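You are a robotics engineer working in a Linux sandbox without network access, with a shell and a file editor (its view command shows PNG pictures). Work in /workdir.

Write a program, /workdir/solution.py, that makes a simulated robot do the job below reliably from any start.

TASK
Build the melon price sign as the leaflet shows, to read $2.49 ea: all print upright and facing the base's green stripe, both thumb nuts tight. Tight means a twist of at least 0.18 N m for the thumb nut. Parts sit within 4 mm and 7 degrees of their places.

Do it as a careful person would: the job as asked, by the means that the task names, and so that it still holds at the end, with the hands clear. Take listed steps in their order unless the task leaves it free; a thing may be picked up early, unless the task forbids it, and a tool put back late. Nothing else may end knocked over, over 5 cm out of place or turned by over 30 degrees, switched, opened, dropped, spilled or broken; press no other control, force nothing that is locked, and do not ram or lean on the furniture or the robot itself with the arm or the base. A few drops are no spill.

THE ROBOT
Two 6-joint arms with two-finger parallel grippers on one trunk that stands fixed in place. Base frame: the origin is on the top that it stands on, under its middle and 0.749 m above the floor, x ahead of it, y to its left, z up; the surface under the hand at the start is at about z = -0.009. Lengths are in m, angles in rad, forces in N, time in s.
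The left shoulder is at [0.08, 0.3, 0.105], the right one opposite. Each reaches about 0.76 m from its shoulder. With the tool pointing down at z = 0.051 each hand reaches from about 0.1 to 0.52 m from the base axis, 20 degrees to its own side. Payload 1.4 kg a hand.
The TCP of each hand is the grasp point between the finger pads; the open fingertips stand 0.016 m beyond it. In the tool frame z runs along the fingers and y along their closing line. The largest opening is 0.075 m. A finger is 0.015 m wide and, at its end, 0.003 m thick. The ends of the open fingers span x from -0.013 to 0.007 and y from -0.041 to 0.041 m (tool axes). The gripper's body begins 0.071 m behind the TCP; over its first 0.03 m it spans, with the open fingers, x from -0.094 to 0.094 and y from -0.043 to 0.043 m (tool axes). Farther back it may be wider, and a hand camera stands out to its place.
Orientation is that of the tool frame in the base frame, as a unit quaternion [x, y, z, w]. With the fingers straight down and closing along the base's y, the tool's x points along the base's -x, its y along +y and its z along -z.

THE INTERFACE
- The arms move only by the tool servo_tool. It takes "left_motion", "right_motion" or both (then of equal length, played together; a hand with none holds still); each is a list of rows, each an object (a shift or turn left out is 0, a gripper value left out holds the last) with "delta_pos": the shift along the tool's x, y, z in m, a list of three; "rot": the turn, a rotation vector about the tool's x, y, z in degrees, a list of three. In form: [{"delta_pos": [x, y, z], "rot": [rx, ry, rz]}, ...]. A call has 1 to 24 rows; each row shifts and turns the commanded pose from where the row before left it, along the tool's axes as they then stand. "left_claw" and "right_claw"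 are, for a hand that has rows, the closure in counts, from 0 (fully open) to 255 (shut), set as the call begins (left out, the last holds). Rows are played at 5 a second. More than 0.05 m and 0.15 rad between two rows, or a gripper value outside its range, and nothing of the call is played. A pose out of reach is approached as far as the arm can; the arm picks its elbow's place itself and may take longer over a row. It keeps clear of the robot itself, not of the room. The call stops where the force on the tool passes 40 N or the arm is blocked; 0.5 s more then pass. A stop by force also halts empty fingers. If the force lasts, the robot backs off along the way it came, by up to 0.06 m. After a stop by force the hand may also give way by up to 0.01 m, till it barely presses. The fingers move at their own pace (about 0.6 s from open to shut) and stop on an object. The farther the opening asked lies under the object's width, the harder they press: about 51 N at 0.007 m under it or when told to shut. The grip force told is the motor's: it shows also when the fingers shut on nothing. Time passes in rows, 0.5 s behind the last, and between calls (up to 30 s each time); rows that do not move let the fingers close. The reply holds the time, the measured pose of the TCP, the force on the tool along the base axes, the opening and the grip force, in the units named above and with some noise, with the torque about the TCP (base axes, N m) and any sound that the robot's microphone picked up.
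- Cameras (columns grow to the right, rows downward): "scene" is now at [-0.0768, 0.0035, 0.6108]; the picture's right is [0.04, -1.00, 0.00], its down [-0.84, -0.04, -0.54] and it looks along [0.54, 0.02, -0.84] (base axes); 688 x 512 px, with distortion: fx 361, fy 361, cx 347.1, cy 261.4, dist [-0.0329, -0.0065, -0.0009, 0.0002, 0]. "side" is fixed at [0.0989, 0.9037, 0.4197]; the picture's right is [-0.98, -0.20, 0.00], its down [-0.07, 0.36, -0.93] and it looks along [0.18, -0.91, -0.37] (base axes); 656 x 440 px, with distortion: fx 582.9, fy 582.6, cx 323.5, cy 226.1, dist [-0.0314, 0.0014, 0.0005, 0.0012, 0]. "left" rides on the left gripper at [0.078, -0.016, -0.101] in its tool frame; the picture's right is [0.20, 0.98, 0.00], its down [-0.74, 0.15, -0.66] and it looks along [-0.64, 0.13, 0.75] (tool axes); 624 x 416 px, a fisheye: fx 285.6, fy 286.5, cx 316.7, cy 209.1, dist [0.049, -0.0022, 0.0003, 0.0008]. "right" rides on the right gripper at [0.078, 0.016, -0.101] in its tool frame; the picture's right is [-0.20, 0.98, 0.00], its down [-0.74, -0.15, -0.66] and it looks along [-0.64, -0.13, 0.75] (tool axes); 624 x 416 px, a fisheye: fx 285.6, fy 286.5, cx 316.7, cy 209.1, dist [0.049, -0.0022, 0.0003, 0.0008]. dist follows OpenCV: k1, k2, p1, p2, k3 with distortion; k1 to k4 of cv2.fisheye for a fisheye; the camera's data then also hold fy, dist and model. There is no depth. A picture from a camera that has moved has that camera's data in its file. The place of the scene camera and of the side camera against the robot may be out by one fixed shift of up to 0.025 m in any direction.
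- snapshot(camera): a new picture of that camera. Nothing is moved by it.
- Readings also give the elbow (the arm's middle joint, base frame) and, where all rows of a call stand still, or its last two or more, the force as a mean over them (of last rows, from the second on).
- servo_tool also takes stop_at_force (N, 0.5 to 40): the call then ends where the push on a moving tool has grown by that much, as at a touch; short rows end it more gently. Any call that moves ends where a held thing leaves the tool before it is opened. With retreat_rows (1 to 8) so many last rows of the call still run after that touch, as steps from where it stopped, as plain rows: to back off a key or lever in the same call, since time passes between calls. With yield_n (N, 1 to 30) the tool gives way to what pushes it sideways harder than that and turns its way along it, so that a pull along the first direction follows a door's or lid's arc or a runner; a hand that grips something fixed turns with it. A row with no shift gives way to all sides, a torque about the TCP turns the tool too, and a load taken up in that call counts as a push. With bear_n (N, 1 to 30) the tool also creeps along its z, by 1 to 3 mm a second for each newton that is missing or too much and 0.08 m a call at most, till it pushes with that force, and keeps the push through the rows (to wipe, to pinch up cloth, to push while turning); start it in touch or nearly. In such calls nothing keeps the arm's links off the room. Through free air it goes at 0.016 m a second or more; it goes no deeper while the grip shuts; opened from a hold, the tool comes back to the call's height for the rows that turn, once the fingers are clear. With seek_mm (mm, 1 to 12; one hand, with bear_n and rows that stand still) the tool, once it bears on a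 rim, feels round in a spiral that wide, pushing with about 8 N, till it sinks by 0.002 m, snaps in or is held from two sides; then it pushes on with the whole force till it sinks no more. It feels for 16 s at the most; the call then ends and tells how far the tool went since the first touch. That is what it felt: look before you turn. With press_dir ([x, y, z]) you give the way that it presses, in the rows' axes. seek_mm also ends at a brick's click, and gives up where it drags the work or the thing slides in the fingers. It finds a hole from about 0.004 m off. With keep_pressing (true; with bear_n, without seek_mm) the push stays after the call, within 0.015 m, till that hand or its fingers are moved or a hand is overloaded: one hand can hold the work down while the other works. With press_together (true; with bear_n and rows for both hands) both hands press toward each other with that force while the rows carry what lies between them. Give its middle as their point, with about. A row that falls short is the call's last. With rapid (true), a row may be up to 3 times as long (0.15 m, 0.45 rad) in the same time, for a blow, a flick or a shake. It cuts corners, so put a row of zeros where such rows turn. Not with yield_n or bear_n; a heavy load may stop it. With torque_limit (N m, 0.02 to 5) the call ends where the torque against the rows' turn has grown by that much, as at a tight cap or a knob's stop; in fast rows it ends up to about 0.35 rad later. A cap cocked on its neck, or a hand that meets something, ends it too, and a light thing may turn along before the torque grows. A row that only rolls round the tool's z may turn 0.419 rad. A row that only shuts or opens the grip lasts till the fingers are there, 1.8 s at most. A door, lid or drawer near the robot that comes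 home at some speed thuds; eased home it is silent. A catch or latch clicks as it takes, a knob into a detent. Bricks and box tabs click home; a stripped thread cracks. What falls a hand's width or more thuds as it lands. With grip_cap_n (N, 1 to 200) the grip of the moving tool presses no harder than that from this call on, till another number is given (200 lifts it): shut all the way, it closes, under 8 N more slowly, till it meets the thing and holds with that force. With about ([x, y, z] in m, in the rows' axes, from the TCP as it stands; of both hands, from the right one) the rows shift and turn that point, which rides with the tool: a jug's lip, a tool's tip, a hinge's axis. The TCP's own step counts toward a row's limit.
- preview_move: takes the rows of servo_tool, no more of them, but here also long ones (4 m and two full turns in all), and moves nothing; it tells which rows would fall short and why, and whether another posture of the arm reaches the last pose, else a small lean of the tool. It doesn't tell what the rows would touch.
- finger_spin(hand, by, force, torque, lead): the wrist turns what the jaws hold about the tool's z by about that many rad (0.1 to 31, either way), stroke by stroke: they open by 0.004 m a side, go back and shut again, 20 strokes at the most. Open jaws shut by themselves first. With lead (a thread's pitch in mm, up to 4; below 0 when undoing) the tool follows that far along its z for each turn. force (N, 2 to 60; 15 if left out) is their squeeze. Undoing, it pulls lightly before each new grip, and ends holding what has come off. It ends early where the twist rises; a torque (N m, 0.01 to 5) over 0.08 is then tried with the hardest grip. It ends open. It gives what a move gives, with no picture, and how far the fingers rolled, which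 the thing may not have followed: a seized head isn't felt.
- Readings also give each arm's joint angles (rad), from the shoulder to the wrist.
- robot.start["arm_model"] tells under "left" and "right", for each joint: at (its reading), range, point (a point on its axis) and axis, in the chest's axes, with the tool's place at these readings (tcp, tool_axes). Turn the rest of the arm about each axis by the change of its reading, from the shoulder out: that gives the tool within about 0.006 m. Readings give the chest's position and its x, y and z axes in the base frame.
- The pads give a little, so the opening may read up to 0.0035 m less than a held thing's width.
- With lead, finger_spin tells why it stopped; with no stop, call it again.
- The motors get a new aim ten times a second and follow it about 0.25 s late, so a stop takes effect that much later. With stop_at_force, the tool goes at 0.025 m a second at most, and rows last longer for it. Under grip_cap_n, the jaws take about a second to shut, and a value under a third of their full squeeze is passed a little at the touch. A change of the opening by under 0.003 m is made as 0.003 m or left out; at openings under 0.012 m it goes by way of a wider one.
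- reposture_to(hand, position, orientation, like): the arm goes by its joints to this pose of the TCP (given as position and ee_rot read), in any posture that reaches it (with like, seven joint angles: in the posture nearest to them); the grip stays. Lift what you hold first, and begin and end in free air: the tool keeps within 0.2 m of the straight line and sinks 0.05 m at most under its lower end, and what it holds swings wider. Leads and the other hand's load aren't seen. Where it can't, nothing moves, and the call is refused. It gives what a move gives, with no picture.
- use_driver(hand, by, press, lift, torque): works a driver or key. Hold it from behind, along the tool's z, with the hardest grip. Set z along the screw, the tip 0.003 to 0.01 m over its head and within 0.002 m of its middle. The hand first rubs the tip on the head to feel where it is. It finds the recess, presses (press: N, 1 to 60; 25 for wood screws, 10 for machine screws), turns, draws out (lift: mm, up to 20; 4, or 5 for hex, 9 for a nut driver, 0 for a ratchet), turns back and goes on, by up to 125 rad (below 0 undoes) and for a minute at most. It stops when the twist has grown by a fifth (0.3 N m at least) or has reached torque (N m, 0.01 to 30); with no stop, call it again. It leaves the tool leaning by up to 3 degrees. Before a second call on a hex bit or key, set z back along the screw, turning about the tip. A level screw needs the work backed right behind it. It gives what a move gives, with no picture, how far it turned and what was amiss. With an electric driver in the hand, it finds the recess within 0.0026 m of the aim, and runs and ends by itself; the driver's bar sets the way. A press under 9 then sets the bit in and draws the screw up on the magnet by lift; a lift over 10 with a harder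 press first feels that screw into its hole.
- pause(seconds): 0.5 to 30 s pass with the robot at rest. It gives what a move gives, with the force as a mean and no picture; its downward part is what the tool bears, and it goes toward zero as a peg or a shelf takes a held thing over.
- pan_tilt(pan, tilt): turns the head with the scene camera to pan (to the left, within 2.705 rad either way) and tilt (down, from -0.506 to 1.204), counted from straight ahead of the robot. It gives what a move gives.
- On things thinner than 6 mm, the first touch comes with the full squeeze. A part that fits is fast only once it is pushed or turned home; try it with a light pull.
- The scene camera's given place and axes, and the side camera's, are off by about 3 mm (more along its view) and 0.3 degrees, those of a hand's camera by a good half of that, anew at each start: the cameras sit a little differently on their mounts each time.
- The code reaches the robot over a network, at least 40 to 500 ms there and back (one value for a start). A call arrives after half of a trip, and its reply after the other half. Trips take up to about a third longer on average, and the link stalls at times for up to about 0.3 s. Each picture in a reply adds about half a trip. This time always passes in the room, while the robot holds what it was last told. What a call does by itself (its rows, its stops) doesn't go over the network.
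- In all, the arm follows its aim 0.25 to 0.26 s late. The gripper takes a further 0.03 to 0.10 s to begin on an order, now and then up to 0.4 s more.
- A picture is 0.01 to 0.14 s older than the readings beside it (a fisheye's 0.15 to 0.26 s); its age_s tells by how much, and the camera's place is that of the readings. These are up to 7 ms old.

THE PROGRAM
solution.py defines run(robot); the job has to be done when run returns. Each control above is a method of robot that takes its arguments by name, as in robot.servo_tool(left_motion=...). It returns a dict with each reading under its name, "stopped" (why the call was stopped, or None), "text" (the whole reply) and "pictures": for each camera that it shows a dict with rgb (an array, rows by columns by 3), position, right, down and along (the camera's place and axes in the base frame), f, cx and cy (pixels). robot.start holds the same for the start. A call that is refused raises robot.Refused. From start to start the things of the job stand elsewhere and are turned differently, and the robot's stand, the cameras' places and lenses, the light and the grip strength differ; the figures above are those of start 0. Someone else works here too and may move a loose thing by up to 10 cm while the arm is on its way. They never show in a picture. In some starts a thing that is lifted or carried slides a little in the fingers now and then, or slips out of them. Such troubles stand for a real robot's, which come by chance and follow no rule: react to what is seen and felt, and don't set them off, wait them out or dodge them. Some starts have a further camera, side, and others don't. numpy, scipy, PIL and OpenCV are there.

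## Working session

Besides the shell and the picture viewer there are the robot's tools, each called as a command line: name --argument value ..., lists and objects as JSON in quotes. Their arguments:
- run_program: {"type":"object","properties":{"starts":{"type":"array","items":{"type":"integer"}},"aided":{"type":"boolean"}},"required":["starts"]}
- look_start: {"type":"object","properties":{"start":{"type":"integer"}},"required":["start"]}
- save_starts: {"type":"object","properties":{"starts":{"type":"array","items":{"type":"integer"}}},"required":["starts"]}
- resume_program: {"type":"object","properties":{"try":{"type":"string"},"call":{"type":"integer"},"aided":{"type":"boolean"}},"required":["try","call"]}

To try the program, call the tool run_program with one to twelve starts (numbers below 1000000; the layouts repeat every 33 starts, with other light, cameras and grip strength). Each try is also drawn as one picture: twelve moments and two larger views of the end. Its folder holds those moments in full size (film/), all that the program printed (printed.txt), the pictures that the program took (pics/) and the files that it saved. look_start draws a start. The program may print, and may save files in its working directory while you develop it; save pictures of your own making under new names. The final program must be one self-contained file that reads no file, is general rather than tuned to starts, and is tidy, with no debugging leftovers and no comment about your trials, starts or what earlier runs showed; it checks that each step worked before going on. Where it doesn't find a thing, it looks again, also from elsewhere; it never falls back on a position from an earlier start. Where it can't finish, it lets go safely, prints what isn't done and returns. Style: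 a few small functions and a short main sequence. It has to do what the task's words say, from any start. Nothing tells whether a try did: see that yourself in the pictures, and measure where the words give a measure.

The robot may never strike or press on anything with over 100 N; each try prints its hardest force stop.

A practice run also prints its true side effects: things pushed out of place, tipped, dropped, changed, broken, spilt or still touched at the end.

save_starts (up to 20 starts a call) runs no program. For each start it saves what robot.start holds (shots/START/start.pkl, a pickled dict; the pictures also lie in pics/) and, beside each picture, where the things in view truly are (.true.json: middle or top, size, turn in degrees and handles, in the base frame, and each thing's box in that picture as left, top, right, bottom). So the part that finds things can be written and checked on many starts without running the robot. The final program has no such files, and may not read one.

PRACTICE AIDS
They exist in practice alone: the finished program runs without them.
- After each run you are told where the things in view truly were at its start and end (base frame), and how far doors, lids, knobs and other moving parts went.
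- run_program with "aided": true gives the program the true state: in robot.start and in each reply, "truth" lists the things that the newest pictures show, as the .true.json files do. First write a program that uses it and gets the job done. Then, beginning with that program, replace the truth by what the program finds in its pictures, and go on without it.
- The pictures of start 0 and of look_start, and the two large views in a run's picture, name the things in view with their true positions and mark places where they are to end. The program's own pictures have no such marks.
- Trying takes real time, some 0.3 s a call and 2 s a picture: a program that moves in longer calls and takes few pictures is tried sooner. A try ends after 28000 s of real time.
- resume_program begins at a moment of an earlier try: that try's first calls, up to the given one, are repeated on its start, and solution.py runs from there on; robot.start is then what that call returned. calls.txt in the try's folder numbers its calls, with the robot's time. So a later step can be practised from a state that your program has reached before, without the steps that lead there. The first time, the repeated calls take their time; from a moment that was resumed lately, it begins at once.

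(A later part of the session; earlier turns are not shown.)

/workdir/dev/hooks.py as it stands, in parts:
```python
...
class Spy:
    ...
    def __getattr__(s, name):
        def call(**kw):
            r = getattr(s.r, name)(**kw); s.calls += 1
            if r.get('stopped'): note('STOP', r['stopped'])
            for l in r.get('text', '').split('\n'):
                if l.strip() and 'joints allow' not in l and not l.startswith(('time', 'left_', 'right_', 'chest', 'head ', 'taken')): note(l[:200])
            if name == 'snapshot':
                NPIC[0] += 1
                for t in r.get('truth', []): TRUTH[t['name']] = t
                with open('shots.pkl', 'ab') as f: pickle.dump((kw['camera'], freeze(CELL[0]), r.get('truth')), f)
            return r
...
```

```bash
cd /workdir; cat runs/017_start2/log.txt | sed 's/ sd .*//; s/  */ /g' | cut -c1-170; cat dev/show.py dev/tr.py
```

```text
 76 survey [0.85, 0.88, 0.93, 0.89, 0.88, 0.92, 0.97, 0.94, 0.89, 0.92, 0.94, 0.87, 0.93, 0.93]
 76 None
 76 PLAN post 1 call 50 [('left', [0.0, 0.095], -25)] 0.13
 86 pic 17 l [-0.4 0.9 -0. ] base:48/56
 91 pic 18 l [0.3 0.4 0.5] base:49/57
 95 pic 19 l [-0.2 0.1 -0.4] base:52/57
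 101 GRIP 17.70
 107 pic 20 l [ 0.1 0.4 -0.2] post1:46/48 base:53/59
 107 PLAN post 1 call 73 [('left', [0.001, 0.096], -25)] 0.08
 111 pic 21 l [-0.4 0.1 0.7] post1:46/48 base:29/30
 111 .. [-2. -2.9 65.7] [-2. -3.1 65.4] [-2.5, 3.1, -4.9]
 124 pic 22 l [-0.3 -1.1 0.9] post1:45/48 base:26/31
 125 moved nut 2 [2.7 8.8 2.5 7. ] [ 1.7 1.3 -0. 0. -0. -13.3]
 125 pic 23 r [-1.8 -0.3 -1.1] base:55/69 post1:50/59
 125 .. [-1.8 -1.8 5.7] [-1.8 -2. 5.6] [1.9, -4.1, 0.2]
 125 STEP (0,)
 130 pic 24 l [-0.1 0.2 -0.4] post1:48/49 base:26/33
 132 pic 25 r [ 0.1 -0. -0.1] base:54/68 post1:49/59
 132 .. [-0.8 -0.1 3.2] [-0.8 -0.2 3.2] [-2.1, 2.7, -2.7]
 136 pic 26 l [-0.1 0.1 -0.2] post1:47/50 base:25/33
 138 pic 27 r [ 0.1 -0. -0.1] base:56/69 post1:52/59
 138 .. [0.8 0.4 4.4] [0.8 0.3 4.5] [-2.7, 2.5, -3.3]
 138 down 1.00
 141 pic 28 l [0.4 0.1 0.1] post1:47/50 base:23/33
 142 pic 29 r [ 0. -0. -0.1] base:52/68 post1:48/58
 142 .. [-0.2 -0.2 -1.1] [-0.2 -0.2 -1.2] [1.4, -2.1, -0.5]
 142 down -1.00
 145 pic 30 l [-0. 0. -0.] post1:48/50 base:23/33
 147 pic 31 r [ 0. -0. -0.1] base:54/68 post1:50/58
 147 .. [-0.2 -0.2 -1. ] [-0.2 -0.2 -1.1] [0.6, -1.6, -0.5]
 147 down -3.00
 150 pic 32 l [0.1 0.3 0.4] post1:47/49 base:22/32
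 151 pic 33 r [ 0.1 -0. -0. ] base:51/67 post1:43/56
 151 .. [-0.6 0.4 -3.7] [-0.6 0.4 -3.8] [2.6, -4.0, 0.6]
 153 push -7.75 [-0.2 -0.2 -3.9]
 154 push -11.75 [-0.2 -0. -4.8]
 155 push -15.75 [-0.1 -0.1 -4.9]
 156 pic 34 l [-0.2 0.4 -0.7] post1:40/42 base:23/32
 158 pic 35 r [ 0. -0. -0.] base:51/68 post1:43/55
 158 .. [-0.4 0.3 -4.2] [-0.4 0.4 -4. ] [1.4, -2.7, 6.4]
 158 Traceback (most recent call last):
 File "solution.py", line 1478, in run
 try: (nut_test if job.part.shape is NUT else seat)(fetch(cell, job), job)
 ~~~~~~~~~~~~~~~~~~~~~~~~~~~~~~~~~~~~~~~~~~~~~^^^^^^^^^^^^^^^^^^^^^^^
 File "solution.py", line 1305, in seat
 raise Setback(f'the {job.part.name} sticks')
<run_path>.Setback: the post 1 sticks

from lib import *
os.system('rm -f /workdir/view/g.png')
# show.py run k cols pics... ; k>2 crops round the tool
run,k,cols=sys.argv[1],int(sys.argv[2]),int(sys.argv[3]);start,S=shots(run);ims=[]
for a in sys.argv[4:]:
    n,*name=a.split(':');h,st,tr,f=S[int(n)-1];cell=thaw(start,st);p=photo_of(cell,h,f)
    if not os.environ.get('PRE'):
        p.match_all()
    im=overlay(p,k)
    if k>2:
        X=p.arm.pose()@[0,0,.035,1] if not name else cell.things[name[0]].pose()@[*(np.array(eval(name[1]))/1000 if len(name)>1 else (0,0,0)),1]
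        u=p.pixels(X[None,:3])[0][0]*k;im=cv2.getRectSubPix(im,(560,480),(int(u[0])-.5,int(u[1])-.5))
    im=im[::-1,::-1].copy();cv2.putText(im,n+h[0],(5,20),0,.7,(255,0,0),2);ims.append(im)
save('g.png',mont(ims,cols))
from lib import *
# tr.py run name pics
start,S=shots(sys.argv[1])
for n in sys.argv[3:]:
    h,st,tr,f=S[int(n)-1]
    print(n,h,st['calls'],[(t['name'][:9],t['centre'],t['yaw'],t['tilt']) for t in tr if any(k in t['name'] for k in sys.argv[2].split(','))])
```

View /workdir/runs/017_start20/film.png

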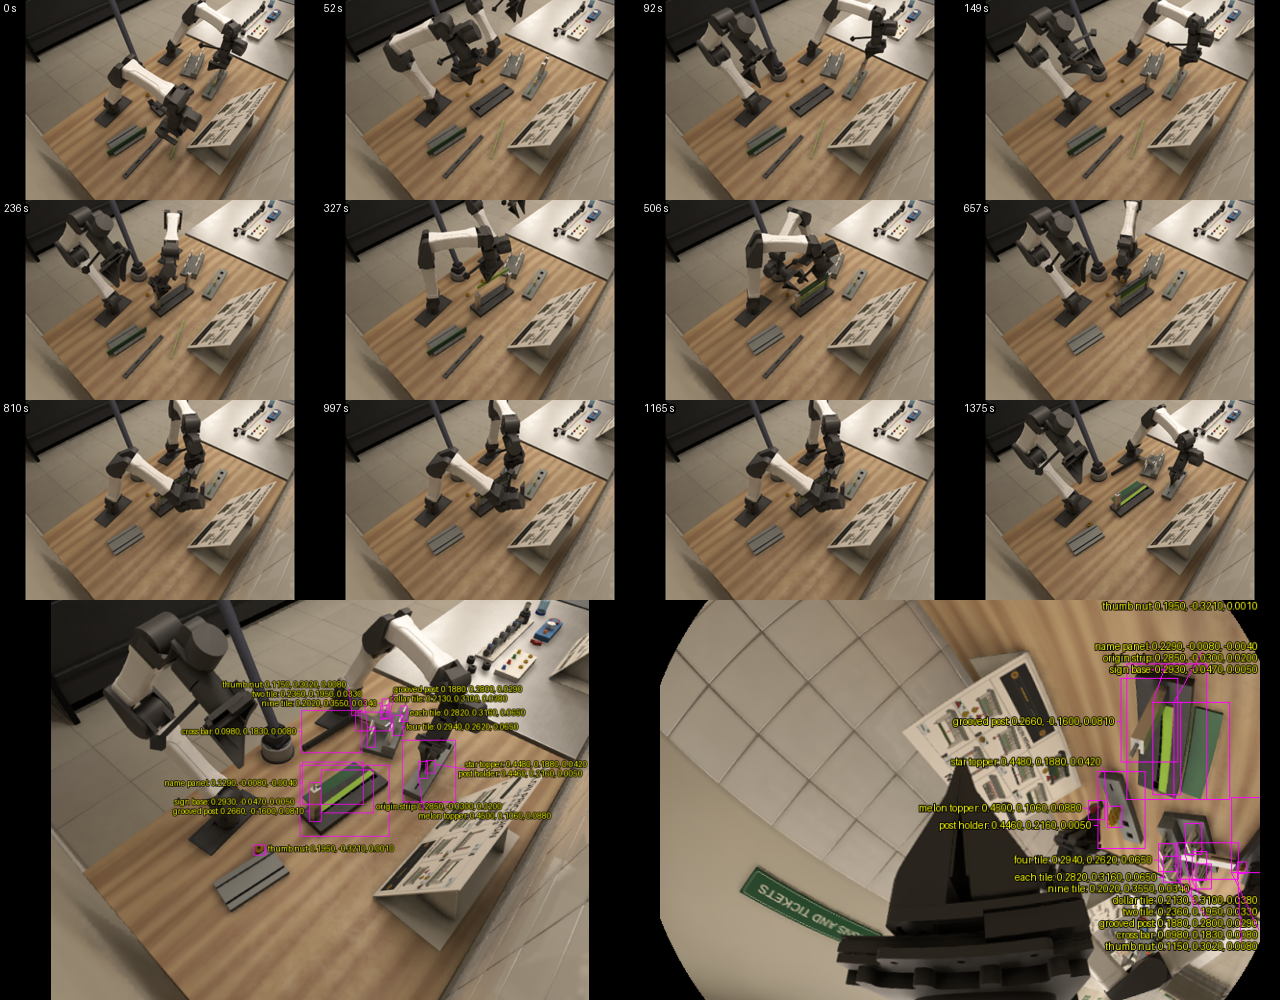

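```bash
cd /workdir; ./lg 017_start20 "PLAN nut 1" 330 " pic " | grep -v "^.\{0,5\} \.\. " | sed 's/(\[0.293, -0.047, 0.005\], -104.0, 0.0), //' | cut -c1-130 | head -150
```

```text
 639 PLAN nut 1 call 631 [('left', [0.0, 0.013], -20)] 1.65
 639 stops so far: 1, the hardest at 40 N
 644 stops so far: 1, the hardest at 40 N
 646 stops so far: 1, the hardest at 40 N
 650 stops so far: 1, the hardest at 40 N
 651 moved nut 1 [ 7.8 26.3 7.1 26.2] [-1.2 1.5 0. -0. -0. 11.7]
 651 stops so far: 1, the hardest at 40 N
 652 stops so far: 1, the hardest at 40 N
 653 stops so far: 1, the hardest at 40 N
 654 stops so far: 1, the hardest at 40 N
 656 stops so far: 1, the hardest at 40 N
 657 stops so far: 1, the hardest at 40 N
 657 stops so far: 1, the hardest at 40 N
 658 stops so far: 1, the hardest at 40 N
 660 GRIP 24.20
 660 stops so far: 1, the hardest at 40 N
 661 stops so far: 1, the hardest at 40 N
 664 stops so far: 1, the hardest at 40 N
 665 PLAN nut 1 call 650 [('left', [-0.001, 0.013], -18)] 1.44
 665 stops so far: 1, the hardest at 40 N
 669 stops so far: 1, the hardest at 40 N
 670 stops so far: 1, the hardest at 40 N
 671 stops so far: 1, the hardest at 40 N
 672 stops so far: 1, the hardest at 40 N
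 673 stops so far: 1, the hardest at 40 N
 675 stops so far: 1, the hardest at 40 N
 681 stops so far: 1, the hardest at 40 N
 682 stops so far: 1, the hardest at 40 N
 684 stops so far: 1, the hardest at 40 N
 685 stops so far: 1, the hardest at 40 N
 686 stops so far: 1, the hardest at 40 N
 687 moved post 2 [ 3.7 10.6 3.2 8. ] [-0.2 -0.1 0. -3.6 0.3 -5.7]
 687 stops so far: 1, the hardest at 40 N
 689 stops so far: 1, the hardest at 40 N
 690 stops so far: 1, the hardest at 40 N
 691 stops so far: 1, the hardest at 40 N
 692 stops so far: 1, the hardest at 40 N
 694 stops so far: 1, the hardest at 40 N
 695 stops so far: 1, the hardest at 40 N
 696 stops so far: 1, the hardest at 40 N
 697 stops so far: 1, the hardest at 40 N
 699 H 1.00 [([0.293, -0.047, 0.005], -104.0, 0), ([0.322, 0.068, 0.173], -18.0, 1)]
 699 stops so far: 1, the hardest at 40 N
 700 stops so far: 1, the hardest at 40 N
 701 stops so far: 1, the hardest at 40 N
 703 H -1.00 [([0.293, -0.047, 0.005], -104.0, 0), ([0.321, 0.069, 0.169], -18.0, 1)]
 703 stops so far: 1, the hardest at 40 N
 704 stops so far: 1, the hardest at 40 N
 705 stops so far: 1, the hardest at 40 N
 707 H -3.00 [([0.293, -0.047, 0.005], -104.0, 0), ([0.321, 0.068, 0.169], -18.0, 1)]
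 707 stops so far: 1, the hardest at 40 N
 708 stops so far: 1, the hardest at 40 N
 710 stops so far: 1, the hardest at 40 N
 711 H -5.00 [([0.293, -0.047, 0.005], -104.0, 0), ([0.321, 0.068, 0.166], -18.0, 0)]
 711 stops so far: 1, the hardest at 40 N
 712 stops so far: 1, the hardest at 40 N
 713 stops so far: 1, the hardest at 40 N
 715 H -7.00 [([0.293, -0.047, 0.005], -104.0, 0), ([0.32, 0.069, 0.166], -18.0, 1)]
 715 range -1.21 0.96
 715 stops so far: 1, the hardest at 40 N
 718 STROKE 0 None [-0.1 -1.7 -6.5] [-4.2, 2.6, -2.1] [0.0, 0.03, 0.09] 24.20
 718 stops so far: 1, the hardest at 40 N
 719 stops so far: 1, the hardest at 40 N
 721 [([0.293, -0.047, 0.005], -104.0, 0), ([0.319, 0.069, 0.166], -87.0, 1)]
 721 stops so far: 1, the hardest at 40 N
 722 stops so far: 1, the hardest at 40 N
 727 stops so far: 1, the hardest at 40 N
 728 stops so far: 1, the hardest at 40 N
 729 [([0.293, -0.047, 0.005], -104.0, 0), ([0.322, 0.068, 0.166], -86.0, 0)]
 729 stops so far: 1, the hardest at 40 N
 730 stops so far: 1, the hardest at 40 N
 731 stops so far: 1, the hardest at 40 N
 733 stops so far: 1, the hardest at 40 N
 737 STROKE 1 None [ 0.4 -1.5 -7.4] [-4.1, 2.4, 0.1] [0.0, -0.02, 0.06] 24.20
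 737 stops so far: 1, the hardest at 40 N
 738 stops so far: 1, the hardest at 40 N
 740 [([0.293, -0.047, 0.005], -104.0, 0), ([0.32, 0.069, 0.165], 150.0, 1)]
 740 stops so far: 1, the hardest at 40 N
 742 stops so far: 1, the hardest at 40 N
 746 stops so far: 1, the hardest at 40 N
 747 stops so far: 1, the hardest at 40 N
 748 [([0.293, -0.047, 0.005], -104.0, 0), ([0.322, 0.068, 0.165], 150.0, 0)]
 748 stops so far: 1, the hardest at 40 N
 750 stops so far: 1, the hardest at 40 N
 755 STROKE 2 None [ 2. -1.4 -7.9] [-3.8, 1.0, -0.2] [-0.03, 0.05, 0.05] 24.60
 755 stops so far: 1, the hardest at 40 N
 756 stops so far: 1, the hardest at 40 N
 760 stops so far: 1, the hardest at 40 N
 761 stops so far: 1, the hardest at 40 N
 763 [([0.293, -0.047, 0.005], -104.0, 0), ([0.322, 0.068, 0.165], 27.0, 0)]
 763 stops so far: 1, the hardest at 40 N
 765 stops so far: 1, the hardest at 40 N
 769 STROKE 3 None [ 1.5 -1.5 -8.4] [-0.4, 1.3, 0.8] [0.03, 0.06, 0.01] 24.60
 769 stops so far: 1, the hardest at 40 N
 770 stops so far: 1, the hardest at 40 N
 775 stops so far: 1, the hardest at 40 N
 776 stops so far: 1, the hardest at 40 N
 777 [([0.293, -0.047, 0.005], -104.0, 0), ([0.321, 0.068, 0.165], -97.0, 0)]
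 777 stops so far: 1, the hardest at 40 N
 779 stops so far: 1, the hardest at 40 N
 784 STROKE 4 None [ 1.7 -1. -8.8] [-3.6, 2.7, 0.1] [0.03, -0.01, 0.1] 25.00
 784 stops so far: 1, the hardest at 40 N
 785 stops so far: 1, the hardest at 40 N
 789 stops so far: 1, the hardest at 40 N
 790 stops so far: 1, the hardest at 40 N
 792 [([0.293, -0.047, 0.005], -104.0, 0), ([0.321, 0.068, 0.164], 139.0, 0)]
 792 stops so far: 1, the hardest at 40 N
 793 stops so far: 1, the hardest at 40 N
 794 stops so far: 1, the hardest at 40 N
 795 stops so far: 1, the hardest at 40 N
 799 STROKE 5 None [ 1.7 -1. -8.8] [-0.8, 0.4, 0.0] [0.0, 0.08, 0.12] 25.00
 799 stops so far: 1, the hardest at 40 N
 801 stops so far: 1, the hardest at 40 N
 805 stops so far: 1, the hardest at 40 N
 806 stops so far: 1, the hardest at 40 N
 808 [([0.293, -0.047, 0.005], -104.0, 0), ([0.321, 0.068, 0.164], 15.0, 0)]
 808 stops so far: 1, the hardest at 40 N
 809 stops so far: 1, the hardest at 40 N
 810 stops so far: 1, the hardest at 40 N
 815 STROKE 6 None [ 1.5 -2.2 -8.8] [-2.6, 0.9, 0.9] [0.05, 0.02, 0.09] 24.60
 815 stops so far: 1, the hardest at 40 N
 816 stops so far: 1, the hardest at 40 N
 820 stops so far: 1, the hardest at 40 N
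 822 stops so far: 1, the hardest at 40 N
 823 [([0.293, -0.047, 0.005], -104.0, 0), ([0.321, 0.068, 0.164], -109.0, 0)]
 823 stops so far: 1, the hardest at 40 N
 824 stops so far: 1, the hardest at 40 N
 826 stops so far: 1, the hardest at 40 N
 830 STROKE 7 None [ 1.7 -1.9 -9.5] [-5.3, 2.4, 0.3] [0.04, -0.04, 0.08] 24.60
 830 stops so far: 1, the hardest at 40 N
 831 stops so far: 1, the hardest at 40 N
 836 stops so far: 1, the hardest at 40 N
 837 stops so far: 1, the hardest at 40 N
 838 [([0.293, -0.047, 0.005], -104.0, 0), ([0.321, 0.068, 0.163], 127.0, 0)]
 838 stops so far: 1, the hardest at 40 N
 840 stops so far: 1, the hardest at 40 N
 840 stops so far: 1, the hardest at 40 N
 842 stops so far: 1, the hardest at 40 N
 846 STROKE 8 None [ 1.6 -0.5 -9.4] [-4.3, 2.3, -0.8] [-0.01, 0.0, 0.08] 24.20
 846 stops so far: 1, the hardest at 40 N
 848 stops so far: 1, the hardest at 40 N
 852 stops so far: 1, the hardest at 40 N
 853 stops so far: 1, the hardest at 40 N
 855 [([0.293, -0.047, 0.005], -104.0, 0), ([0.321, 0.068, 0.163], 3.0, 0)]
 855 stops so far: 1, the hardest at 40 N
 856 stops so far: 1, the hardest at 40 N
 857 stops so far: 1, the hardest at 40 N
 858 stops so far: 1, the hardest at 40 N
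 863 STROKE 9 None [ 1.6 -1.3 -10.2] [-0.8, 0.4, 2.7] [0.03, 0.08, 0.09] 24.20
 863 stops so far: 1, the hardest at 40 N
```

```bash
cd /workdir; sed -i "s/'head ', 'taken'))/'head ', 'taken', 'stops so far'))/" dev/hooks.py; sed -i '/stops so far/d' runs/017*/log.txt; sed -i 's/-A400/-A4000/' lg
nut() { ./lg $1 "$2" $3 " pic \| \.\. \|moved" | sed 's/\[(\[[-0-9., ]*0\.00[0-9]\], \([-0-9.]*\), 0), /b\1 /' | awk '/STROKE/{printf "%s",$0; next}{print}' | cut -c1-150; }; nut 017_start20 "STROKE 9" 60; echo; nut 017_start10 "PLAN nut 1" 90
```

```text
 863 STROKE 9 None [ 1.6 -1.3 -10.2] [-0.8, 0.4, 2.7] [0.03, 0.08, 0.09] 24.20 871 b-104.0 ([0.322, 0.068, 0.163], -120.0, 0)]
 879 STROKE 10 None [ 1.5 -0.5 -10.6] [-4.7, 1.6, -0.5] [-0.02, -0.01, 0.09] 24.60 887 b-104.0 ([0.321, 0.068, 0.162], 116.0, 0)]
 893 STROKE 11 None [ 1.1 -1.7 -11.1] [-4.0, 1.5, -0.1] [-0.04, 0.05, 0.1] 24.60 902 b-104.0 ([0.321, 0.068, 0.162], -8.0, 0)]
 908 STROKE 12 None [ 0.5 -0.8 -10.7] [-0.8, 0.2, 1.0] [0.06, 0.07, 0.06] 25.00 916 b-104.0 ([0.322, 0.068, 0.161], -132.0, 0)]
 922 STROKE 13 None [ 1.3 -1.3 -11.1] [-2.6, -0.1, -0.4] [0.08, -0.02, 0.07] 25.00 931 b-104.0 ([0.321, 0.068, 0.161], 105.0, 0)]
 937 STROKE 14 None [ 1.1 -1.9 -11.7] [-5.3, 2.4, 0.0] [0.07, -0.05, 0.08] 24.60 945 b-104.0 ([0.321, 0.068, 0.161], -20.0, 0)]
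 953 STROKE 15 None [ 2.1 -2. -12.7] [-3.9, 2.6, 0.0] [0.01, 0.04, 0.07] 24.60 961 b-104.0 ([0.322, 0.069, 0.16], -144.0, 0)]
 969 STROKE 16 None [ 2. -1.2 -12.5] [-0.2, 0.2, 0.3] [0.07, 0.05, 0.06] 24.20 977 b-104.0 ([0.322, 0.068, 0.16], 93.0, 0)]
 985 STROKE 17 None [ 0.9 -1.4 -12.6] [-2.6, 0.9, -3.1] [0.01, 0.02, 0.27] 24.20 994 b-104.0 ([0.321, 0.068, 0.16], -29.0, 0)]
 997 STOP stopped in row 3 (left hand): the torque grew by the amount asked; the commanded pose is now the measured one
 997 stopped in row 3 (left hand): the torque grew by the amount asked; the commanded pose is now the measured one
 998 STROKE 18 stopped in row 3 (left hand): the torque grew by the amount asked; the commanded pose is now the measured one [ -0.2 -0.1 -12.4] [-2.0,
1006 STOP stopped in row 3 (left hand): the torque grew by the amount asked; the commanded pose is now the measured one
1006 stopped in row 3 (left hand): the torque grew by the amount asked; the commanded pose is now the measured one
1008 STROKE 19 stopped in row 3 (left hand): the torque grew by the amount asked; the commanded pose is now the measured one [ 0. 2.1 -12.7] [-1.2, 1.
1016 STOP stopped in row 3 (left hand): the torque grew by the amount asked; the commanded pose is now the measured one
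1016 stopped in row 3 (left hand): the torque grew by the amount asked; the commanded pose is now the measured one
1017 STROKE 20 stopped in row 3 (left hand): the torque grew by the amount asked; the commanded pose is now the measured one [ 0.6 2.4 -12.6] [0.1, -0
1025 STOP stopped in row 4 (left hand): the torque grew by the amount asked; the commanded pose is now the measured one
1025 stopped in row 4 (left hand): the torque grew by the amount asked; the commanded pose is now the measured one
1026 STROKE 21 stopped in row 4 (left hand): the torque grew by the amount asked; the commanded pose is now the measured one [ -0.5 2.3 -12.4] [-1.8, 
1035 STOP stopped in row 4 (left hand): the torque grew by the amount asked; the commanded pose is now the measured one
1035 stopped in row 4 (left hand): the torque grew by the amount asked; the commanded pose is now the measured one
1037 STROKE 22 stopped in row 4 (left hand): the torque grew by the amount asked; the commanded pose is now the measured one [ 0.2 1.9 -12.8] [-2.0, 1
1045 STOP stopped in row 4 (left hand): the torque grew by the amount asked; the commanded pose is now the measured one
1045 stopped in row 4 (left hand): the torque grew by the amount asked; the commanded pose is now the measured one
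1047 STROKE 23 stopped in row 4 (left hand): the torque grew by the amount asked; the commanded pose is now the measured one [ 0.5 0.9 -13. ] [-1.3, 2
1054 STOP stopped in row 5 (left hand): the torque grew by the amount asked; the commanded pose is now the measured one
1054 stopped in row 5 (left hand): the torque grew by the amount asked; the commanded pose is now the measured one
1056 STROKE 24 stopped in row 5 (left hand): the torque grew by the amount asked; the commanded pose is now the measured one [ 0.3 2.1 -12.9] [-1.7, 2
1064 STOP stopped in row 3 (left hand): the torque grew by the amount asked; the commanded pose is now the measured one
1064 stopped in row 3 (left hand): the torque grew by the amount asked; the commanded pose is now the measured one
1064 STROKE 25 stopped in row 3 (left hand): the torque grew by the amount asked; the commanded pose is now the measured one [ 0.1 0.9 -12.8] [-2.5, 3
1073 STOP stopped in row 5 (left hand): the torque grew by the amount asked; the commanded pose is now the measured one
1073 stopped in row 5 (left hand): the torque grew by the amount asked; the commanded pose is now the measured one
1074 STROKE 26 stopped in row 5 (left hand): the torque grew by the amount asked; the commanded pose is now the measured one [ -0.6 2.5 -12.7] [-0.2, 
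1082 STOP stopped in row 3 (left hand): the torque grew by the amount asked; the commanded pose is now the measured one
1082 stopped in row 3 (left hand): the torque grew by the amount asked; the commanded pose is now the measured one
1083 STROKE 27 stopped in row 3 (left hand): the torque grew by the amount asked; the commanded pose is now the measured one [ -0.3 0.4 -12.3] [-1.4, 
1090 STOP stopped in row 5 (left hand): the torque grew by the amount asked; the commanded pose is now the measured one
1090 stopped in row 5 (left hand): the torque grew by the amount asked; the commanded pose is now the measured one

 690 PLAN nut 1 call 635 [('right', [0.0, 0.013], -30)] 0.96
 711 GRIP 24.90
 716 PLAN nut 1 call 655 [('right', [-0.001, 0.015], -31)] 0.83
 752 H 1.00 b67.0 ([0.204, -0.201, 0.171], -26.0, 1)]
 757 H -1.00 b67.0 ([0.204, -0.202, 0.171], -26.0, 4)]
 762 H -3.00 b67.0 ([0.201, -0.203, 0.173], -27.0, 3)]
 766 H -5.00 b67.0 ([0.204, -0.202, 0.171], -27.0, 0)]
 770 H -7.00 b67.0 ([0.208, -0.199, 0.172], -27.0, 1)]
 770 range -0.96 0.87
 773 STROKE 0 None [-1.1 2. -3.4] [-0.7, -2.4, -4.0] [0.06, -0.04, 0.05] 24.90 776 b67.0 ([0.207, -0.198, 0.168], -82.0, 5)]
 784 b67.0 ([0.206, -0.2, 0.165], -82.0, 0)]
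 791 STROKE 1 None [ 0.4 -1.7 -1.2] [-0.2, -2.9, -0.1] [0.11, 0.04, 0.03] 24.20 794 b67.0 ([0.208, -0.198, 0.165], 175.0, 1)]
 802 b67.0 ([0.205, -0.2, 0.165], 175.0, 0)]
 810 STROKE 2 None [ 0.5 -0.8 -7.6] [-0.6, -2.3, 0.7] [0.08, -0.01, 0.04] 24.90 818 b67.0 ([0.206, -0.2, 0.165], 71.0, 0)]
 824 STROKE 3 None [ 0.6 -0.9 -7.7] [0.7, -2.3, -0.1] [0.09, -0.02, 0.06] 24.20 832 b67.0 ([0.206, -0.2, 0.164], -34.0, 0)]
 839 STROKE 4 None [-0. 0.1 -8.5] [0.3, -2.8, -0.1] [0.14, -0.04, 0.09] 24.90 847 b67.0 ([0.206, -0.2, 0.164], -138.0, 0)]
 853 STROKE 5 None [-0.2 -0.3 -8.6] [-0.1, -3.9, -0.4] [-0.01, -0.02, 0.09] 24.20 861 b67.0 ([0.206, -0.2, 0.164], 118.0, 0)]
 868 STROKE 6 None [-0.5 -0.4 -8.8] [-0.1, -2.2, 0.1] [0.04, -0.05, 0.03] 24.90 876 b67.0 ([0.206, -0.2, 0.163], 13.0, 0)]
 883 STROKE 7 None [ 0.2 -0.3 -9.1] [0.5, -3.8, -0.7] [0.07, -0.02, 0.07] 24.20 891 b67.0 ([0.206, -0.2, 0.163], -92.0, 0)]
 899 STROKE 8 None [ 0.4 -0. -9.3] [-1.0, -1.7, -0.2] [0.01, -0.08, -0.01] 24.90 907 b67.0 ([0.206, -0.2, 0.163], 165.0, 0)]
 914 STROKE 9 None [-0.9 -0.2 -9.7] [-0.8, -2.0, 0.7] [0.04, -0.08, 0.07] 24.40 922 b67.0 ([0.206, -0.2, 0.162], 60.0, 0)]
 929 STROKE 10 None [ 1.2 0.5 -9.7] [0.9, -2.0, 0.5] [0.06, -0.03, 0.11] 24.90 938 b67.0 ([0.206, -0.2, 0.162], -44.0, 0)]
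 945 STROKE 11 None [ 0. -1.4 -10.1] [-0.3, -2.3, 2.4] [-0.02, 0.01, 0.05] 24.40 953 b67.0 ([0.206, -0.2, 0.162], -148.0, 0)]
 960 STROKE 12 None [ -0.5 -0.3 -10.7] [-0.1, -1.5, -0.1] [0.01, -0.01, 0.08] 24.60 968 b67.0 ([0.206, -0.2, 0.162], 108.0, 0)]
 975 STROKE 13 None [ 0.8 -0.4 -10.9] [0.9, -2.3, -0.1] [0.08, -0.03, 0.09] 24.60 983 b67.0 ([0.206, -0.2, 0.161], 4.0, 0)]
 990 STROKE 14 None [ 0.5 -0.3 -11.6] [-1.3, -2.5, 0.1] [0.09, -0.04, 0.09] 24.60 998 b67.0 ([0.206, -0.2, 0.161], -100.0, 0)]
1004 STROKE 15 None [ -0. -0.7 -11.7] [-0.1, -1.5, 3.0] [0.04, -0.02, 0.07] 24.601012 b67.0 ([0.206, -0.2, 0.161], 156.0, 0)]
1019 STROKE 16 None [ -1.1 -1.1 -12.1] [-0.6, -1.1, -0.6] [0.09, -0.06, 0.04] 24.401027 b67.0 ([0.206, -0.2, 0.16], 52.0, 0)]
1035 STROKE 17 None [ 1. 0.3 -12.3] [0.2, -3.3, 0.3] [0.08, 0.0, 0.06] 24.901043 b67.0 ([0.206, -0.2, 0.16], -52.0, 0)]
1049 STROKE 18 None [ 0.3 0.3 -12.2] [-0.1, -1.0, 1.2] [0.07, 0.06, 0.05] 24.201057 b67.0 ([0.206, -0.2, 0.16], -157.0, 0)]
1065 STROKE 19 None [ 1. 0.1 -12.3] [0.2, -2.2, 0.4] [0.08, -0.01, 0.1] 24.901072 b67.0 ([0.206, -0.2, 0.16], 99.0, 0)]
1080 STROKE 20 None [ 0.9 -0.1 -12.9] [0.6, -2.7, 0.0] [0.05, -0.08, 0.06] 24.201088 b67.0 ([0.206, -0.2, 0.159], -5.0, 0)]
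1091 STOP stopped in row 15 (right hand): the torque grew by the amount asked; the commanded pose is now the measured one
1091 stopped in row 15 (right hand): the torque grew by the amount asked; the commanded pose is now the measured one
1095 STROKE 21 stopped in row 15 (right hand): the torque grew by the amount asked; the commanded pose is now the measured one [ -1. 1.8 -13.3] [-0.3,
1106 STOP stopped in row 3 (right hand): the torque grew by the amount asked; the commanded pose is now the measured one
1106 stopped in row 3 (right hand): the torque grew by the amount asked; the commanded pose is now the measured one
1107 STROKE 22 stopped in row 3 (right hand): the torque grew by the amount asked; the commanded pose is now the measured one [ -0.7 1.5 -13. ] [-1.1,
1116 STOP stopped in row 3 (right hand): the torque grew by the amount asked; the commanded pose is now the measured one
1116 stopped in row 3 (right hand): the torque grew by the amount asked; the commanded pose is now the measured one
1117 STROKE 23 stopped in row 3 (right hand): the torque grew by the amount asked; the commanded pose is now the measured one [ 0.4 0.5 -13.1] [-1.1, 
1125 STOP stopped in row 3 (right hand): the torque grew by the amount asked; the commanded pose is now the measured one
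1125 stopped in row 3 (right hand): the torque grew by the amount asked; the commanded pose is now the measured one
1126 STROKE 24 stopped in row 3 (right hand): the torque grew by the amount asked; the commanded pose is now the measured one [ -0.5 0.8 -13.4] [-0.6,
1134 STOP stopped in row 3 (right hand): the torque grew by the amount asked; the commanded pose is now the measured one
1134 stopped in row 3 (right hand): the torque grew by the amount asked; the commanded pose is now the measured one
1136 STROKE 25 stopped in row 3 (right hand): the torque grew by the amount asked; the commanded pose is now the measured one [ 0.2 0.7 -13.3] [-0.7, 
1143 STOP stopped in row 3 (right hand): the torque grew by the amount asked; the commanded pose is now the measured one
1143 stopped in row 3 (right hand): the torque grew by the amount asked; the commanded pose is now the measured one
1144 STROKE 26 stopped in row 3 (right hand): the torque grew by the amount asked; the commanded pose is now the measured one [ 0.6 -0.2 -13.6] [-0.5,
1152 STOP stopped in row 3 (right hand): the torque grew by the amount asked; the commanded pose is now the measured one
1152 stopped in row 3 (right hand): the torque grew by the amount asked; the commanded pose is now the measured one
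1153 STROKE 27 stopped in row 3 (right hand): the torque grew by the amount asked; the commanded pose is now the measured one [ 0.8 -0.1 -13.6] [-0.7,
1162 STOP stopped in row 3 (right hand): the torque grew by the amount asked; the commanded pose is now the measured one
1162 stopped in row 3 (right hand): the torque grew by the amount asked; the commanded pose is now the measured one
1163 STROKE 28 stopped in row 3 (right hand): the torque grew by the amount asked; the commanded pose is now the measured one [ 0.3 0.9 -13.2] [-0.3, 
1170 STOP stopped in row 3 (right hand): the torque grew by the amount asked; the commanded pose is now the measured one
1170 stopped in row 3 (right hand): the torque grew by the amount asked; the commanded pose is now the measured one
1172 STROKE 29 stopped in row 3 (right hand): the torque grew by the amount asked; the commanded pose is now the measured one [ 0.8 0.4 -13.4] [-2.7, 
1180 STOP stopped in row 3 (right hand): the torque grew by the amount asked; the commanded pose is now the measured one
```

```bash
cd /workdir; cat > nut <<'E'
#!/bin/sh
/workdir/lg $1 "$2" $3 " pic \| \.\. \|moved\|stopped in row.*one$" | sed 's/\[(\[\([-0-9., ]*\)0\.00[0-9]\], \([-0-9.]*\), 0), /b\2 /; s/stopped in row \([0-9]*\)[^[]*/!\1 /; s/STROKE/S/' | awk '/ S [0-9]/{printf "%s",$0; next}{print}' | cut -c1-150
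E
chmod +x nut; sed -i 's/cut -c1-150/cut -c1-${W:-150}/' lg; export W=300; ./nut 017_start20 "STROKE 17" 75; ./nut 017_start10 "STROKE 21" 110 | awk 'NR<6 || NR>21'
```

```text
 985 S 17 None [ 0.9 -1.4 -12.6] [-2.6, 0.9, -3.1] [0.01, 0.02, 0.27] 24.20 994 b-104.0 ([0.321, 0.068, 0.16], -29.0, 0)]
 998 S 18 !3 [ -0.2 -0.1 -12.4] [-2.0, 1.8, -0.1] [0.0, -0.08, -0.08] 24.201003 b-104.0 ([0.321, 0.069, 0.16], -37.0, 0)]
1008 S 19 !3 [ 0. 2.1 -12.7] [-1.2, 1.6, -0.7] [0.04, -0.03, 0.01] 24.201012 b-104.0 ([0.322, 0.068, 0.16], -38.0, 0)]
1017 S 20 !3 [ 0.6 2.4 -12.6] [0.1, -0.3, 0.7] [0.03, -0.01, 0.06] 24.201022 b-104.0 ([0.322, 0.068, 0.16], -39.0, 0)]
1026 S 21 !4 [ -0.5 2.3 -12.4] [-1.8, 1.1, -0.6] [-0.01, 0.0, -0.02] 24.201032 b-104.0 ([0.321, 0.068, 0.16], -39.0, 0)]
1037 S 22 !4 [ 0.2 1.9 -12.8] [-2.0, 1.7, -0.2] [0.03, 0.0, -0.05] 24.201042 b-104.0 ([0.322, 0.069, 0.16], -40.0, 0)]
1047 S 23 !4 [ 0.5 0.9 -13. ] [-1.3, 2.9, -0.4] [0.05, -0.03, -0.13] 24.201052 b-104.0 ([0.321, 0.068, 0.16], -42.0, 0)]
1056 S 24 !5 [ 0.3 2.1 -12.9] [-1.7, 2.0, 0.2] [-0.01, -0.03, -0.18] 24.201061 b-104.0 ([0.321, 0.069, 0.16], -44.0, 0)]
1064 S 25 !3 [ 0.1 0.9 -12.8] [-2.5, 3.2, 0.0] [-0.1, -0.05, -0.28] 24.601069 b-104.0 ([0.321, 0.069, 0.16], -40.0, 0)]
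1074 S 26 !5 [ -0.6 2.5 -12.7] [-0.2, 0.6, -0.9] [0.02, -0.03, -0.07] 24.201080 b-104.0 ([0.321, 0.069, 0.16], -42.0, 0)]
1083 S 27 !3 [ -0.3 0.4 -12.3] [-1.4, 2.2, 0.3] [-0.05, -0.1, -0.18] 24.601088 b-104.0 ([0.321, 0.069, 0.16], -40.0, 0)]
1092 S 28 !5 [ 0.3 2. -12.4] [-1.7, 2.9, 0.9] [0.0, -0.02, -0.18] 24.201096 b-104.0 ([0.321, 0.069, 0.16], -43.0, 0)]
1100 S 29 !3 [ -0.6 1.5 -12.8] [-1.3, 2.8, 0.3] [-0.06, -0.07, -0.23] 25.001105 b-104.0 ([0.321, 0.069, 0.16], -42.0, 0)]
1108 S 30 !3 [ -0.4 0.4 -12.4] [-1.2, 2.7, -0.7] [-0.06, -0.05, -0.22] 24.601112 b-104.0 ([0.321, 0.069, 0.16], -40.0, 0)]
1116 S 31 !4 [ 0. 3.4 -12.6] [-0.4, -0.4, 1.2] [0.07, 0.04, 0.02] 24.201121 b-104.0 ([0.322, 0.068, 0.16], -40.0, 0)]
1125 S 32 !4 [ -0.4 1.5 -12.7] [0.0, 1.3, 0.0] [0.01, -0.02, 0.07] 24.201130 b-104.0 ([0.322, 0.068, 0.16], -41.0, 0)]
1134 S 33 !4 [ -0.4 2.9 -12.9] [-1.3, 2.0, 0.4] [0.01, -0.06, -0.02] 24.201139 b-104.0 ([0.321, 0.068, 0.16], -41.0, 0)]
1142 S 34 !5 [ -0.6 2.8 -12.9] [-0.8, 0.5, -0.4] [0.03, -0.01, -0.03] 24.201148 b-104.0 ([0.321, 0.068, 0.16], -42.0, 0)]
1150 S 35 !3 [ 0.1 0.9 -12.6] [-2.6, 3.4, 0.5] [-0.07, -0.09, -0.29] 24.601155 b-104.0 ([0.321, 0.069, 0.16], -39.0, 0)]
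1158 S 36 !4 [ -0.6 3.1 -12.6] [-1.2, -0.8, 0.4] [0.05, 0.0, 0.03] 24.201164 b-104.0 ([0.322, 0.068, 0.16], -40.0, 0)]
1167 S 37 !4 [ -0.6 3.1 -12.5] [-1.2, 1.2, -0.3] [0.09, 0.03, 0.0] 24.201172 b-104.0 ([0.322, 0.068, 0.16], -40.0, 0)]
1177 S 38 !4 [ 1.1 0.5 -12.6] [-0.6, 0.7, 0.9] [0.0, -0.03, -0.13] 24.201182 b-104.0 ([0.321, 0.068, 0.16], -41.0, 0)]
1185 S 39 !3 [ -0. 1.3 -12.6] [-2.5, 3.7, -2.6] [-0.03, -0.07, -0.31] 24.601190 b-104.0 ([0.321, 0.069, 0.16], -38.0, 0)]
1194 S 40 !4 [ -1.3 3.5 -12.8] [-1.6, 0.6, -0.1] [0.07, 0.06, -0.02] 24.201199 b-104.0 ([0.322, 0.068, 0.16], -39.0, 0)]
1203 S 41 !3 [ 0. 2.2 -12.7] [-0.8, -0.2, 1.2] [0.03, -0.02, 0.06] 24.201208 b-104.0 ([0.322, 0.068, 0.16], -39.0, 0)]
1212 S 42 !4 [ -1.1 3. -12.6] [-1.2, 1.2, 0.4] [0.0, -0.01, 0.02] 24.201217 b-104.0 ([0.322, 0.068, 0.16], -40.0, 0)]
1220 S 43 !4 [ -0.1 1.2 -12.5] [-2.2, 2.6, 0.6] [0.02, -0.05, -0.08] 24.201226 b-104.0 ([0.322, 0.069, 0.16], -40.0, 0)]
1229 S 44 !4 [ 0.4 0.8 -12.7] [-2.5, 2.1, -1.0] [0.03, -0.02, -0.21] 24.201234 b-104.0 ([0.321, 0.068, 0.16], -42.0, 0)]
1237 PLAN nut 2 call 1111 [('right', [0.0, 0.013], -20)] 1.34
1269 GRIP 24.20
1274 PLAN nut 2 call 1139 [('right', [-0.003, 0.013], -20)] 1.18
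1286 heard: thud, thud
1313 H 1.00 b-104.0 ([0.265, -0.165, 0.176], 81.0, 1)]
1317 H -1.00 b-104.0 ([0.266, -0.166, 0.174], 81.0, 1)]
1321 H -3.00 b-104.0 ([0.266, -0.166, 0.172], 81.0, 1)]
1325 H -5.00 b-104.0 ([0.267, -0.166, 0.172], 81.0, 1)]
1329 H -7.00 b-104.0 ([0.267, -0.166, 0.172], 82.0, 1)]
1329 range -1.13 1.04
1332 S 0 None [-3.7 -0.5 -1.2] [-1.0, -2.4, -1.8] [0.05, 0.0, 0.07] 24.201335 b-104.0 ([0.264, -0.165, 0.172], 17.0, 1)]
1335 heard: thud
1344 [([0.293, -0.047, 0.005], -104.0, 0)]
1347 lost
1347 PLAN melon topper call 1207 [('left', [0.0, 0.028], -35)] 0.13
1370 GRIP 3.10
1375 PLAN melon topper call 1228 [('left', [-0.002, 0.025], -34)] 0.07
1375 Traceback (most recent call last):
1095 S 21 !15 [ -1. 1.8 -13.3] [-0.3, -0.8, -0.1] [0.15, -0.08, -0.04] 24.901103 b67.0 ([0.206, -0.2, 0.159], -96.0, 0)]
1107 S 22 !3 [ -0.7 1.5 -13. ] [-1.1, 0.4, 0.3] [-0.03, 0.06, -0.23] 24.901112 b67.0 ([0.206, -0.2, 0.159], -98.0, 0)]
1117 S 23 !3 [ 0.4 0.5 -13.1] [-1.1, -0.2, 0.1] [0.01, 0.05, -0.25] 24.901122 b67.0 ([0.206, -0.2, 0.159], -102.0, 0)]
1126 S 24 !3 [ -0.5 0.8 -13.4] [-0.6, 0.5, -0.7] [0.0, -0.01, -0.06] 24.601131 b67.0 ([0.206, -0.2, 0.159], -107.0, 0)]
1136 S 25 !3 [ 0.2 0.7 -13.3] [-0.7, 0.9, 0.6] [0.0, 0.03, -0.17] 24.201140 b67.0 ([0.206, -0.2, 0.159], -111.0, 0)]
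1288 S 42 !3 [ 1. 0.2 -13.6] [-1.5, 0.2, 0.1] [0.06, 0.07, -0.17] 24.201293 b67.0 ([0.206, -0.2, 0.159], -114.0, 0)]
1298 S 43 !3 [ 1.1 2.3 -13.2] [-2.2, 0.9, -0.1] [0.0, -0.01, -0.13] 24.201303 b67.0 ([0.206, -0.2, 0.159], -114.0, 0)]
1308 S 44 !3 [ 1.2 1.8 -13.5] [-0.9, 0.2, 0.1] [0.01, 0.02, -0.15] 24.201312 b67.0 ([0.206, -0.2, 0.159], -114.0, 0)]
1315 PLAN nut 2 call 1136 [('left', [0.0, 0.013], -25)] 1.36
1343 GRIP 24.90
1349 PLAN nut 2 call 1162 [('left', [-0.001, 0.016], -26)] 1.33
1359 heard: thud, thud
1388 H 1.00 b67.0 ([0.299, 0.02, 0.172], -55.0, 3)]
1392 H -1.00 b67.0 ([0.301, 0.019, 0.172], -53.0, 3)]
1396 H -3.00 b67.0 ([0.301, 0.019, 0.169], -52.0, 3)]
1401 H -5.00 b67.0 ([0.297, 0.021, 0.165], -53.0, 1)]
1406 H -7.00 b67.0 ([0.297, 0.02, 0.165], -59.0, 1)]
1406 range -1.13 0.70
1411 S 0 None [ 2.3 -1.7 -7.4] [-4.4, 1.5, -3.6] [0.0, 0.02, 0.06] 24.601414 b67.0 ([0.3, 0.02, 0.165], -121.0, 0)]
1422 b67.0 ([0.3, 0.019, 0.165], -121.0, 0)]
1430 S 1 None [-0.1 -1.8 -8.2] [-5.5, 2.2, -0.2] [0.01, -0.08, 0.12] 24.601433 b67.0 ([0.302, 0.021, 0.165], 134.0, 1)]
1442 b67.0 ([0.3, 0.019, 0.165], 135.0, 0)]
1450 S 2 None [ 0.6 -7.2 -7.9] [-4.8, 1.8, -0.4] [0.02, -0.04, 0.1] 24.401458 b67.0 ([0.3, 0.018, 0.164], 29.0, 0)]
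1466 S 3 None [ 2.9 -5.2 -8.7] [0.1, -0.1, 0.0] [0.03, -0.04, 0.04] 24.601474 b67.0 ([0.3, 0.019, 0.164], -69.0, 0)]
1482 S 4 None [ 2.2 -6.4 -9.6] [-3.5, 1.8, 0.0] [-0.02, -0.11, 0.09] 25.101490 b67.0 ([0.3, 0.019, 0.164], -173.0, 0)]
1498 S 5 None [ 3.4 -4.1 -11. ] [-3.6, 1.8, 0.3] [-0.02, -0.09, 0.08] 24.401506 b67.0 ([0.3, 0.019, 0.163], 85.0, 0)]
1514 S 6 None [ 2.7 -3.8 -13. ] [-4.4, 1.8, -0.1] [-0.01, -0.12, 0.13] 25.101522 b67.0 ([0.3, 0.019, 0.163], -20.0, 0)]
1529 S 7 None [ 2.9 -1.9 -14.6] [-3.2, 1.0, 0.5] [-0.01, -0.05, 0.09] 24.401537 b67.0 ([0.3, 0.019, 0.163], -124.0, 0)]
1544 S 8 None [ 1.8 -2.2 -16.3] [-2.0, -0.7, 0.0] [-0.02, -0.05, 0.07] 24.901552 b67.0 ([0.3, 0.019, 0.163], 132.0, 0)]
1560 S 9 None [ 1.4 -2.7 -18.2] [-5.7, 3.3, 0.3] [-0.04, -0.08, 0.11] 24.601568 b67.0 ([0.3, 0.019, 0.162], 28.0, 0)]
1575 S 10 None [ 2.2 -3.1 -19.3] [-4.1, 1.3, -0.1] [-0.01, -0.06, 0.08] 24.901584 b67.0 ([0.3, 0.019, 0.162], -76.0, 0)]
1591 S 11 None [ 2.8 -2.2 -20.7] [-4.2, 0.8, -0.9] [0.01, -0.04, 0.13] 24.601599 b67.0 ([0.3, 0.019, 0.162], 180.0, 0)]
1606 S 12 None [ 1.2 -1.8 -21.9] [-4.3, 1.3, -0.2] [-0.04, 0.0, 0.08] 24.601614 b67.0 ([0.3, 0.018, 0.161], 76.0, 0)]
1622 S 13 None [ 3.4 -3. -23.3] [-4.1, 1.0, 0.0] [0.0, -0.02, 0.05] 24.901630 b67.0 ([0.3, 0.019, 0.161], -28.0, 0)]
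1638 S 14 None [ 2.2 -2.1 -24.6] [-4.4, 0.5, -0.2] [-0.03, -0.04, 0.05] 24.601646 b67.0 ([0.3, 0.019, 0.161], -132.0, 0)]
1654 S 15 None [ 2.2 -2.4 -25.6] [-4.5, 0.4, 0.5] [0.01, -0.06, 0.09] 24.901662 b67.0 ([0.299, 0.019, 0.161], 123.0, 0)]
1669 S 16 None [ 2.5 -2.3 -27.2] [-3.4, 1.9, -1.0] [-0.03, -0.02, 0.08] 24.401677 b67.0 ([0.3, 0.019, 0.16], 20.0, 0)]
1685 S 17 None [ 2.4 -1.8 -28.6] [-2.9, -0.7, -0.8] [-0.01, 0.03, 0.11] 24.901693 b67.0 ([0.299, 0.019, 0.16], -83.0, 0)]
1701 S 18 None [ 3. -2.4 -30.3] [-2.9, -1.1, -0.1] [-0.03, 0.02, 0.11] 24.201709 b67.0 ([0.299, 0.019, 0.16], 175.0, 0)]
1715 S 19 !5 [ 2.5 2.7 -30.7] [-2.2, 3.6, 0.6] [-0.13, -0.03, -0.03] 24.601721 b67.0 ([0.3, 0.024, 0.16], 159.0, 2)]
1727 S 20 !3 [ 4.2 3.1 -32.6] [-1.0, 1.6, -1.3] [-0.11, 0.06, -0.01] 24.401732 b67.0 ([0.3, 0.02, 0.16], 145.0, 0)]
1737 S 21 !4 [ 2. 3.2 -33.6] [-1.5, 1.8, -0.2] [-0.01, -0.03, -0.04] 24.401743 b67.0 ([0.3, 0.019, 0.16], 143.0, 0)]
1748 S 22 !4 [ -0.2 0.8 -34.9] [-2.0, 3.9, 0.5] [-0.12, -0.01, -0.04] 24.401754 b67.0 ([0.298, 0.019, 0.16], 144.0, 0)]
1761 S 23 !5 [ 5.2 6.5 -36. ] [-0.4, 1.7, 0.8] [-0.01, 0.04, 0.02] 22.901767 b67.0 ([0.298, 0.025, 0.16], 123.0, 2)]
1774 S 24 !3 [ 5.3 7.8 -37.4] [-1.2, 0.7, 2.0] [-0.07, -0.1, 0.09] 24.401780 b67.0 ([0.3, 0.023, 0.16], 110.0, 2)]
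```

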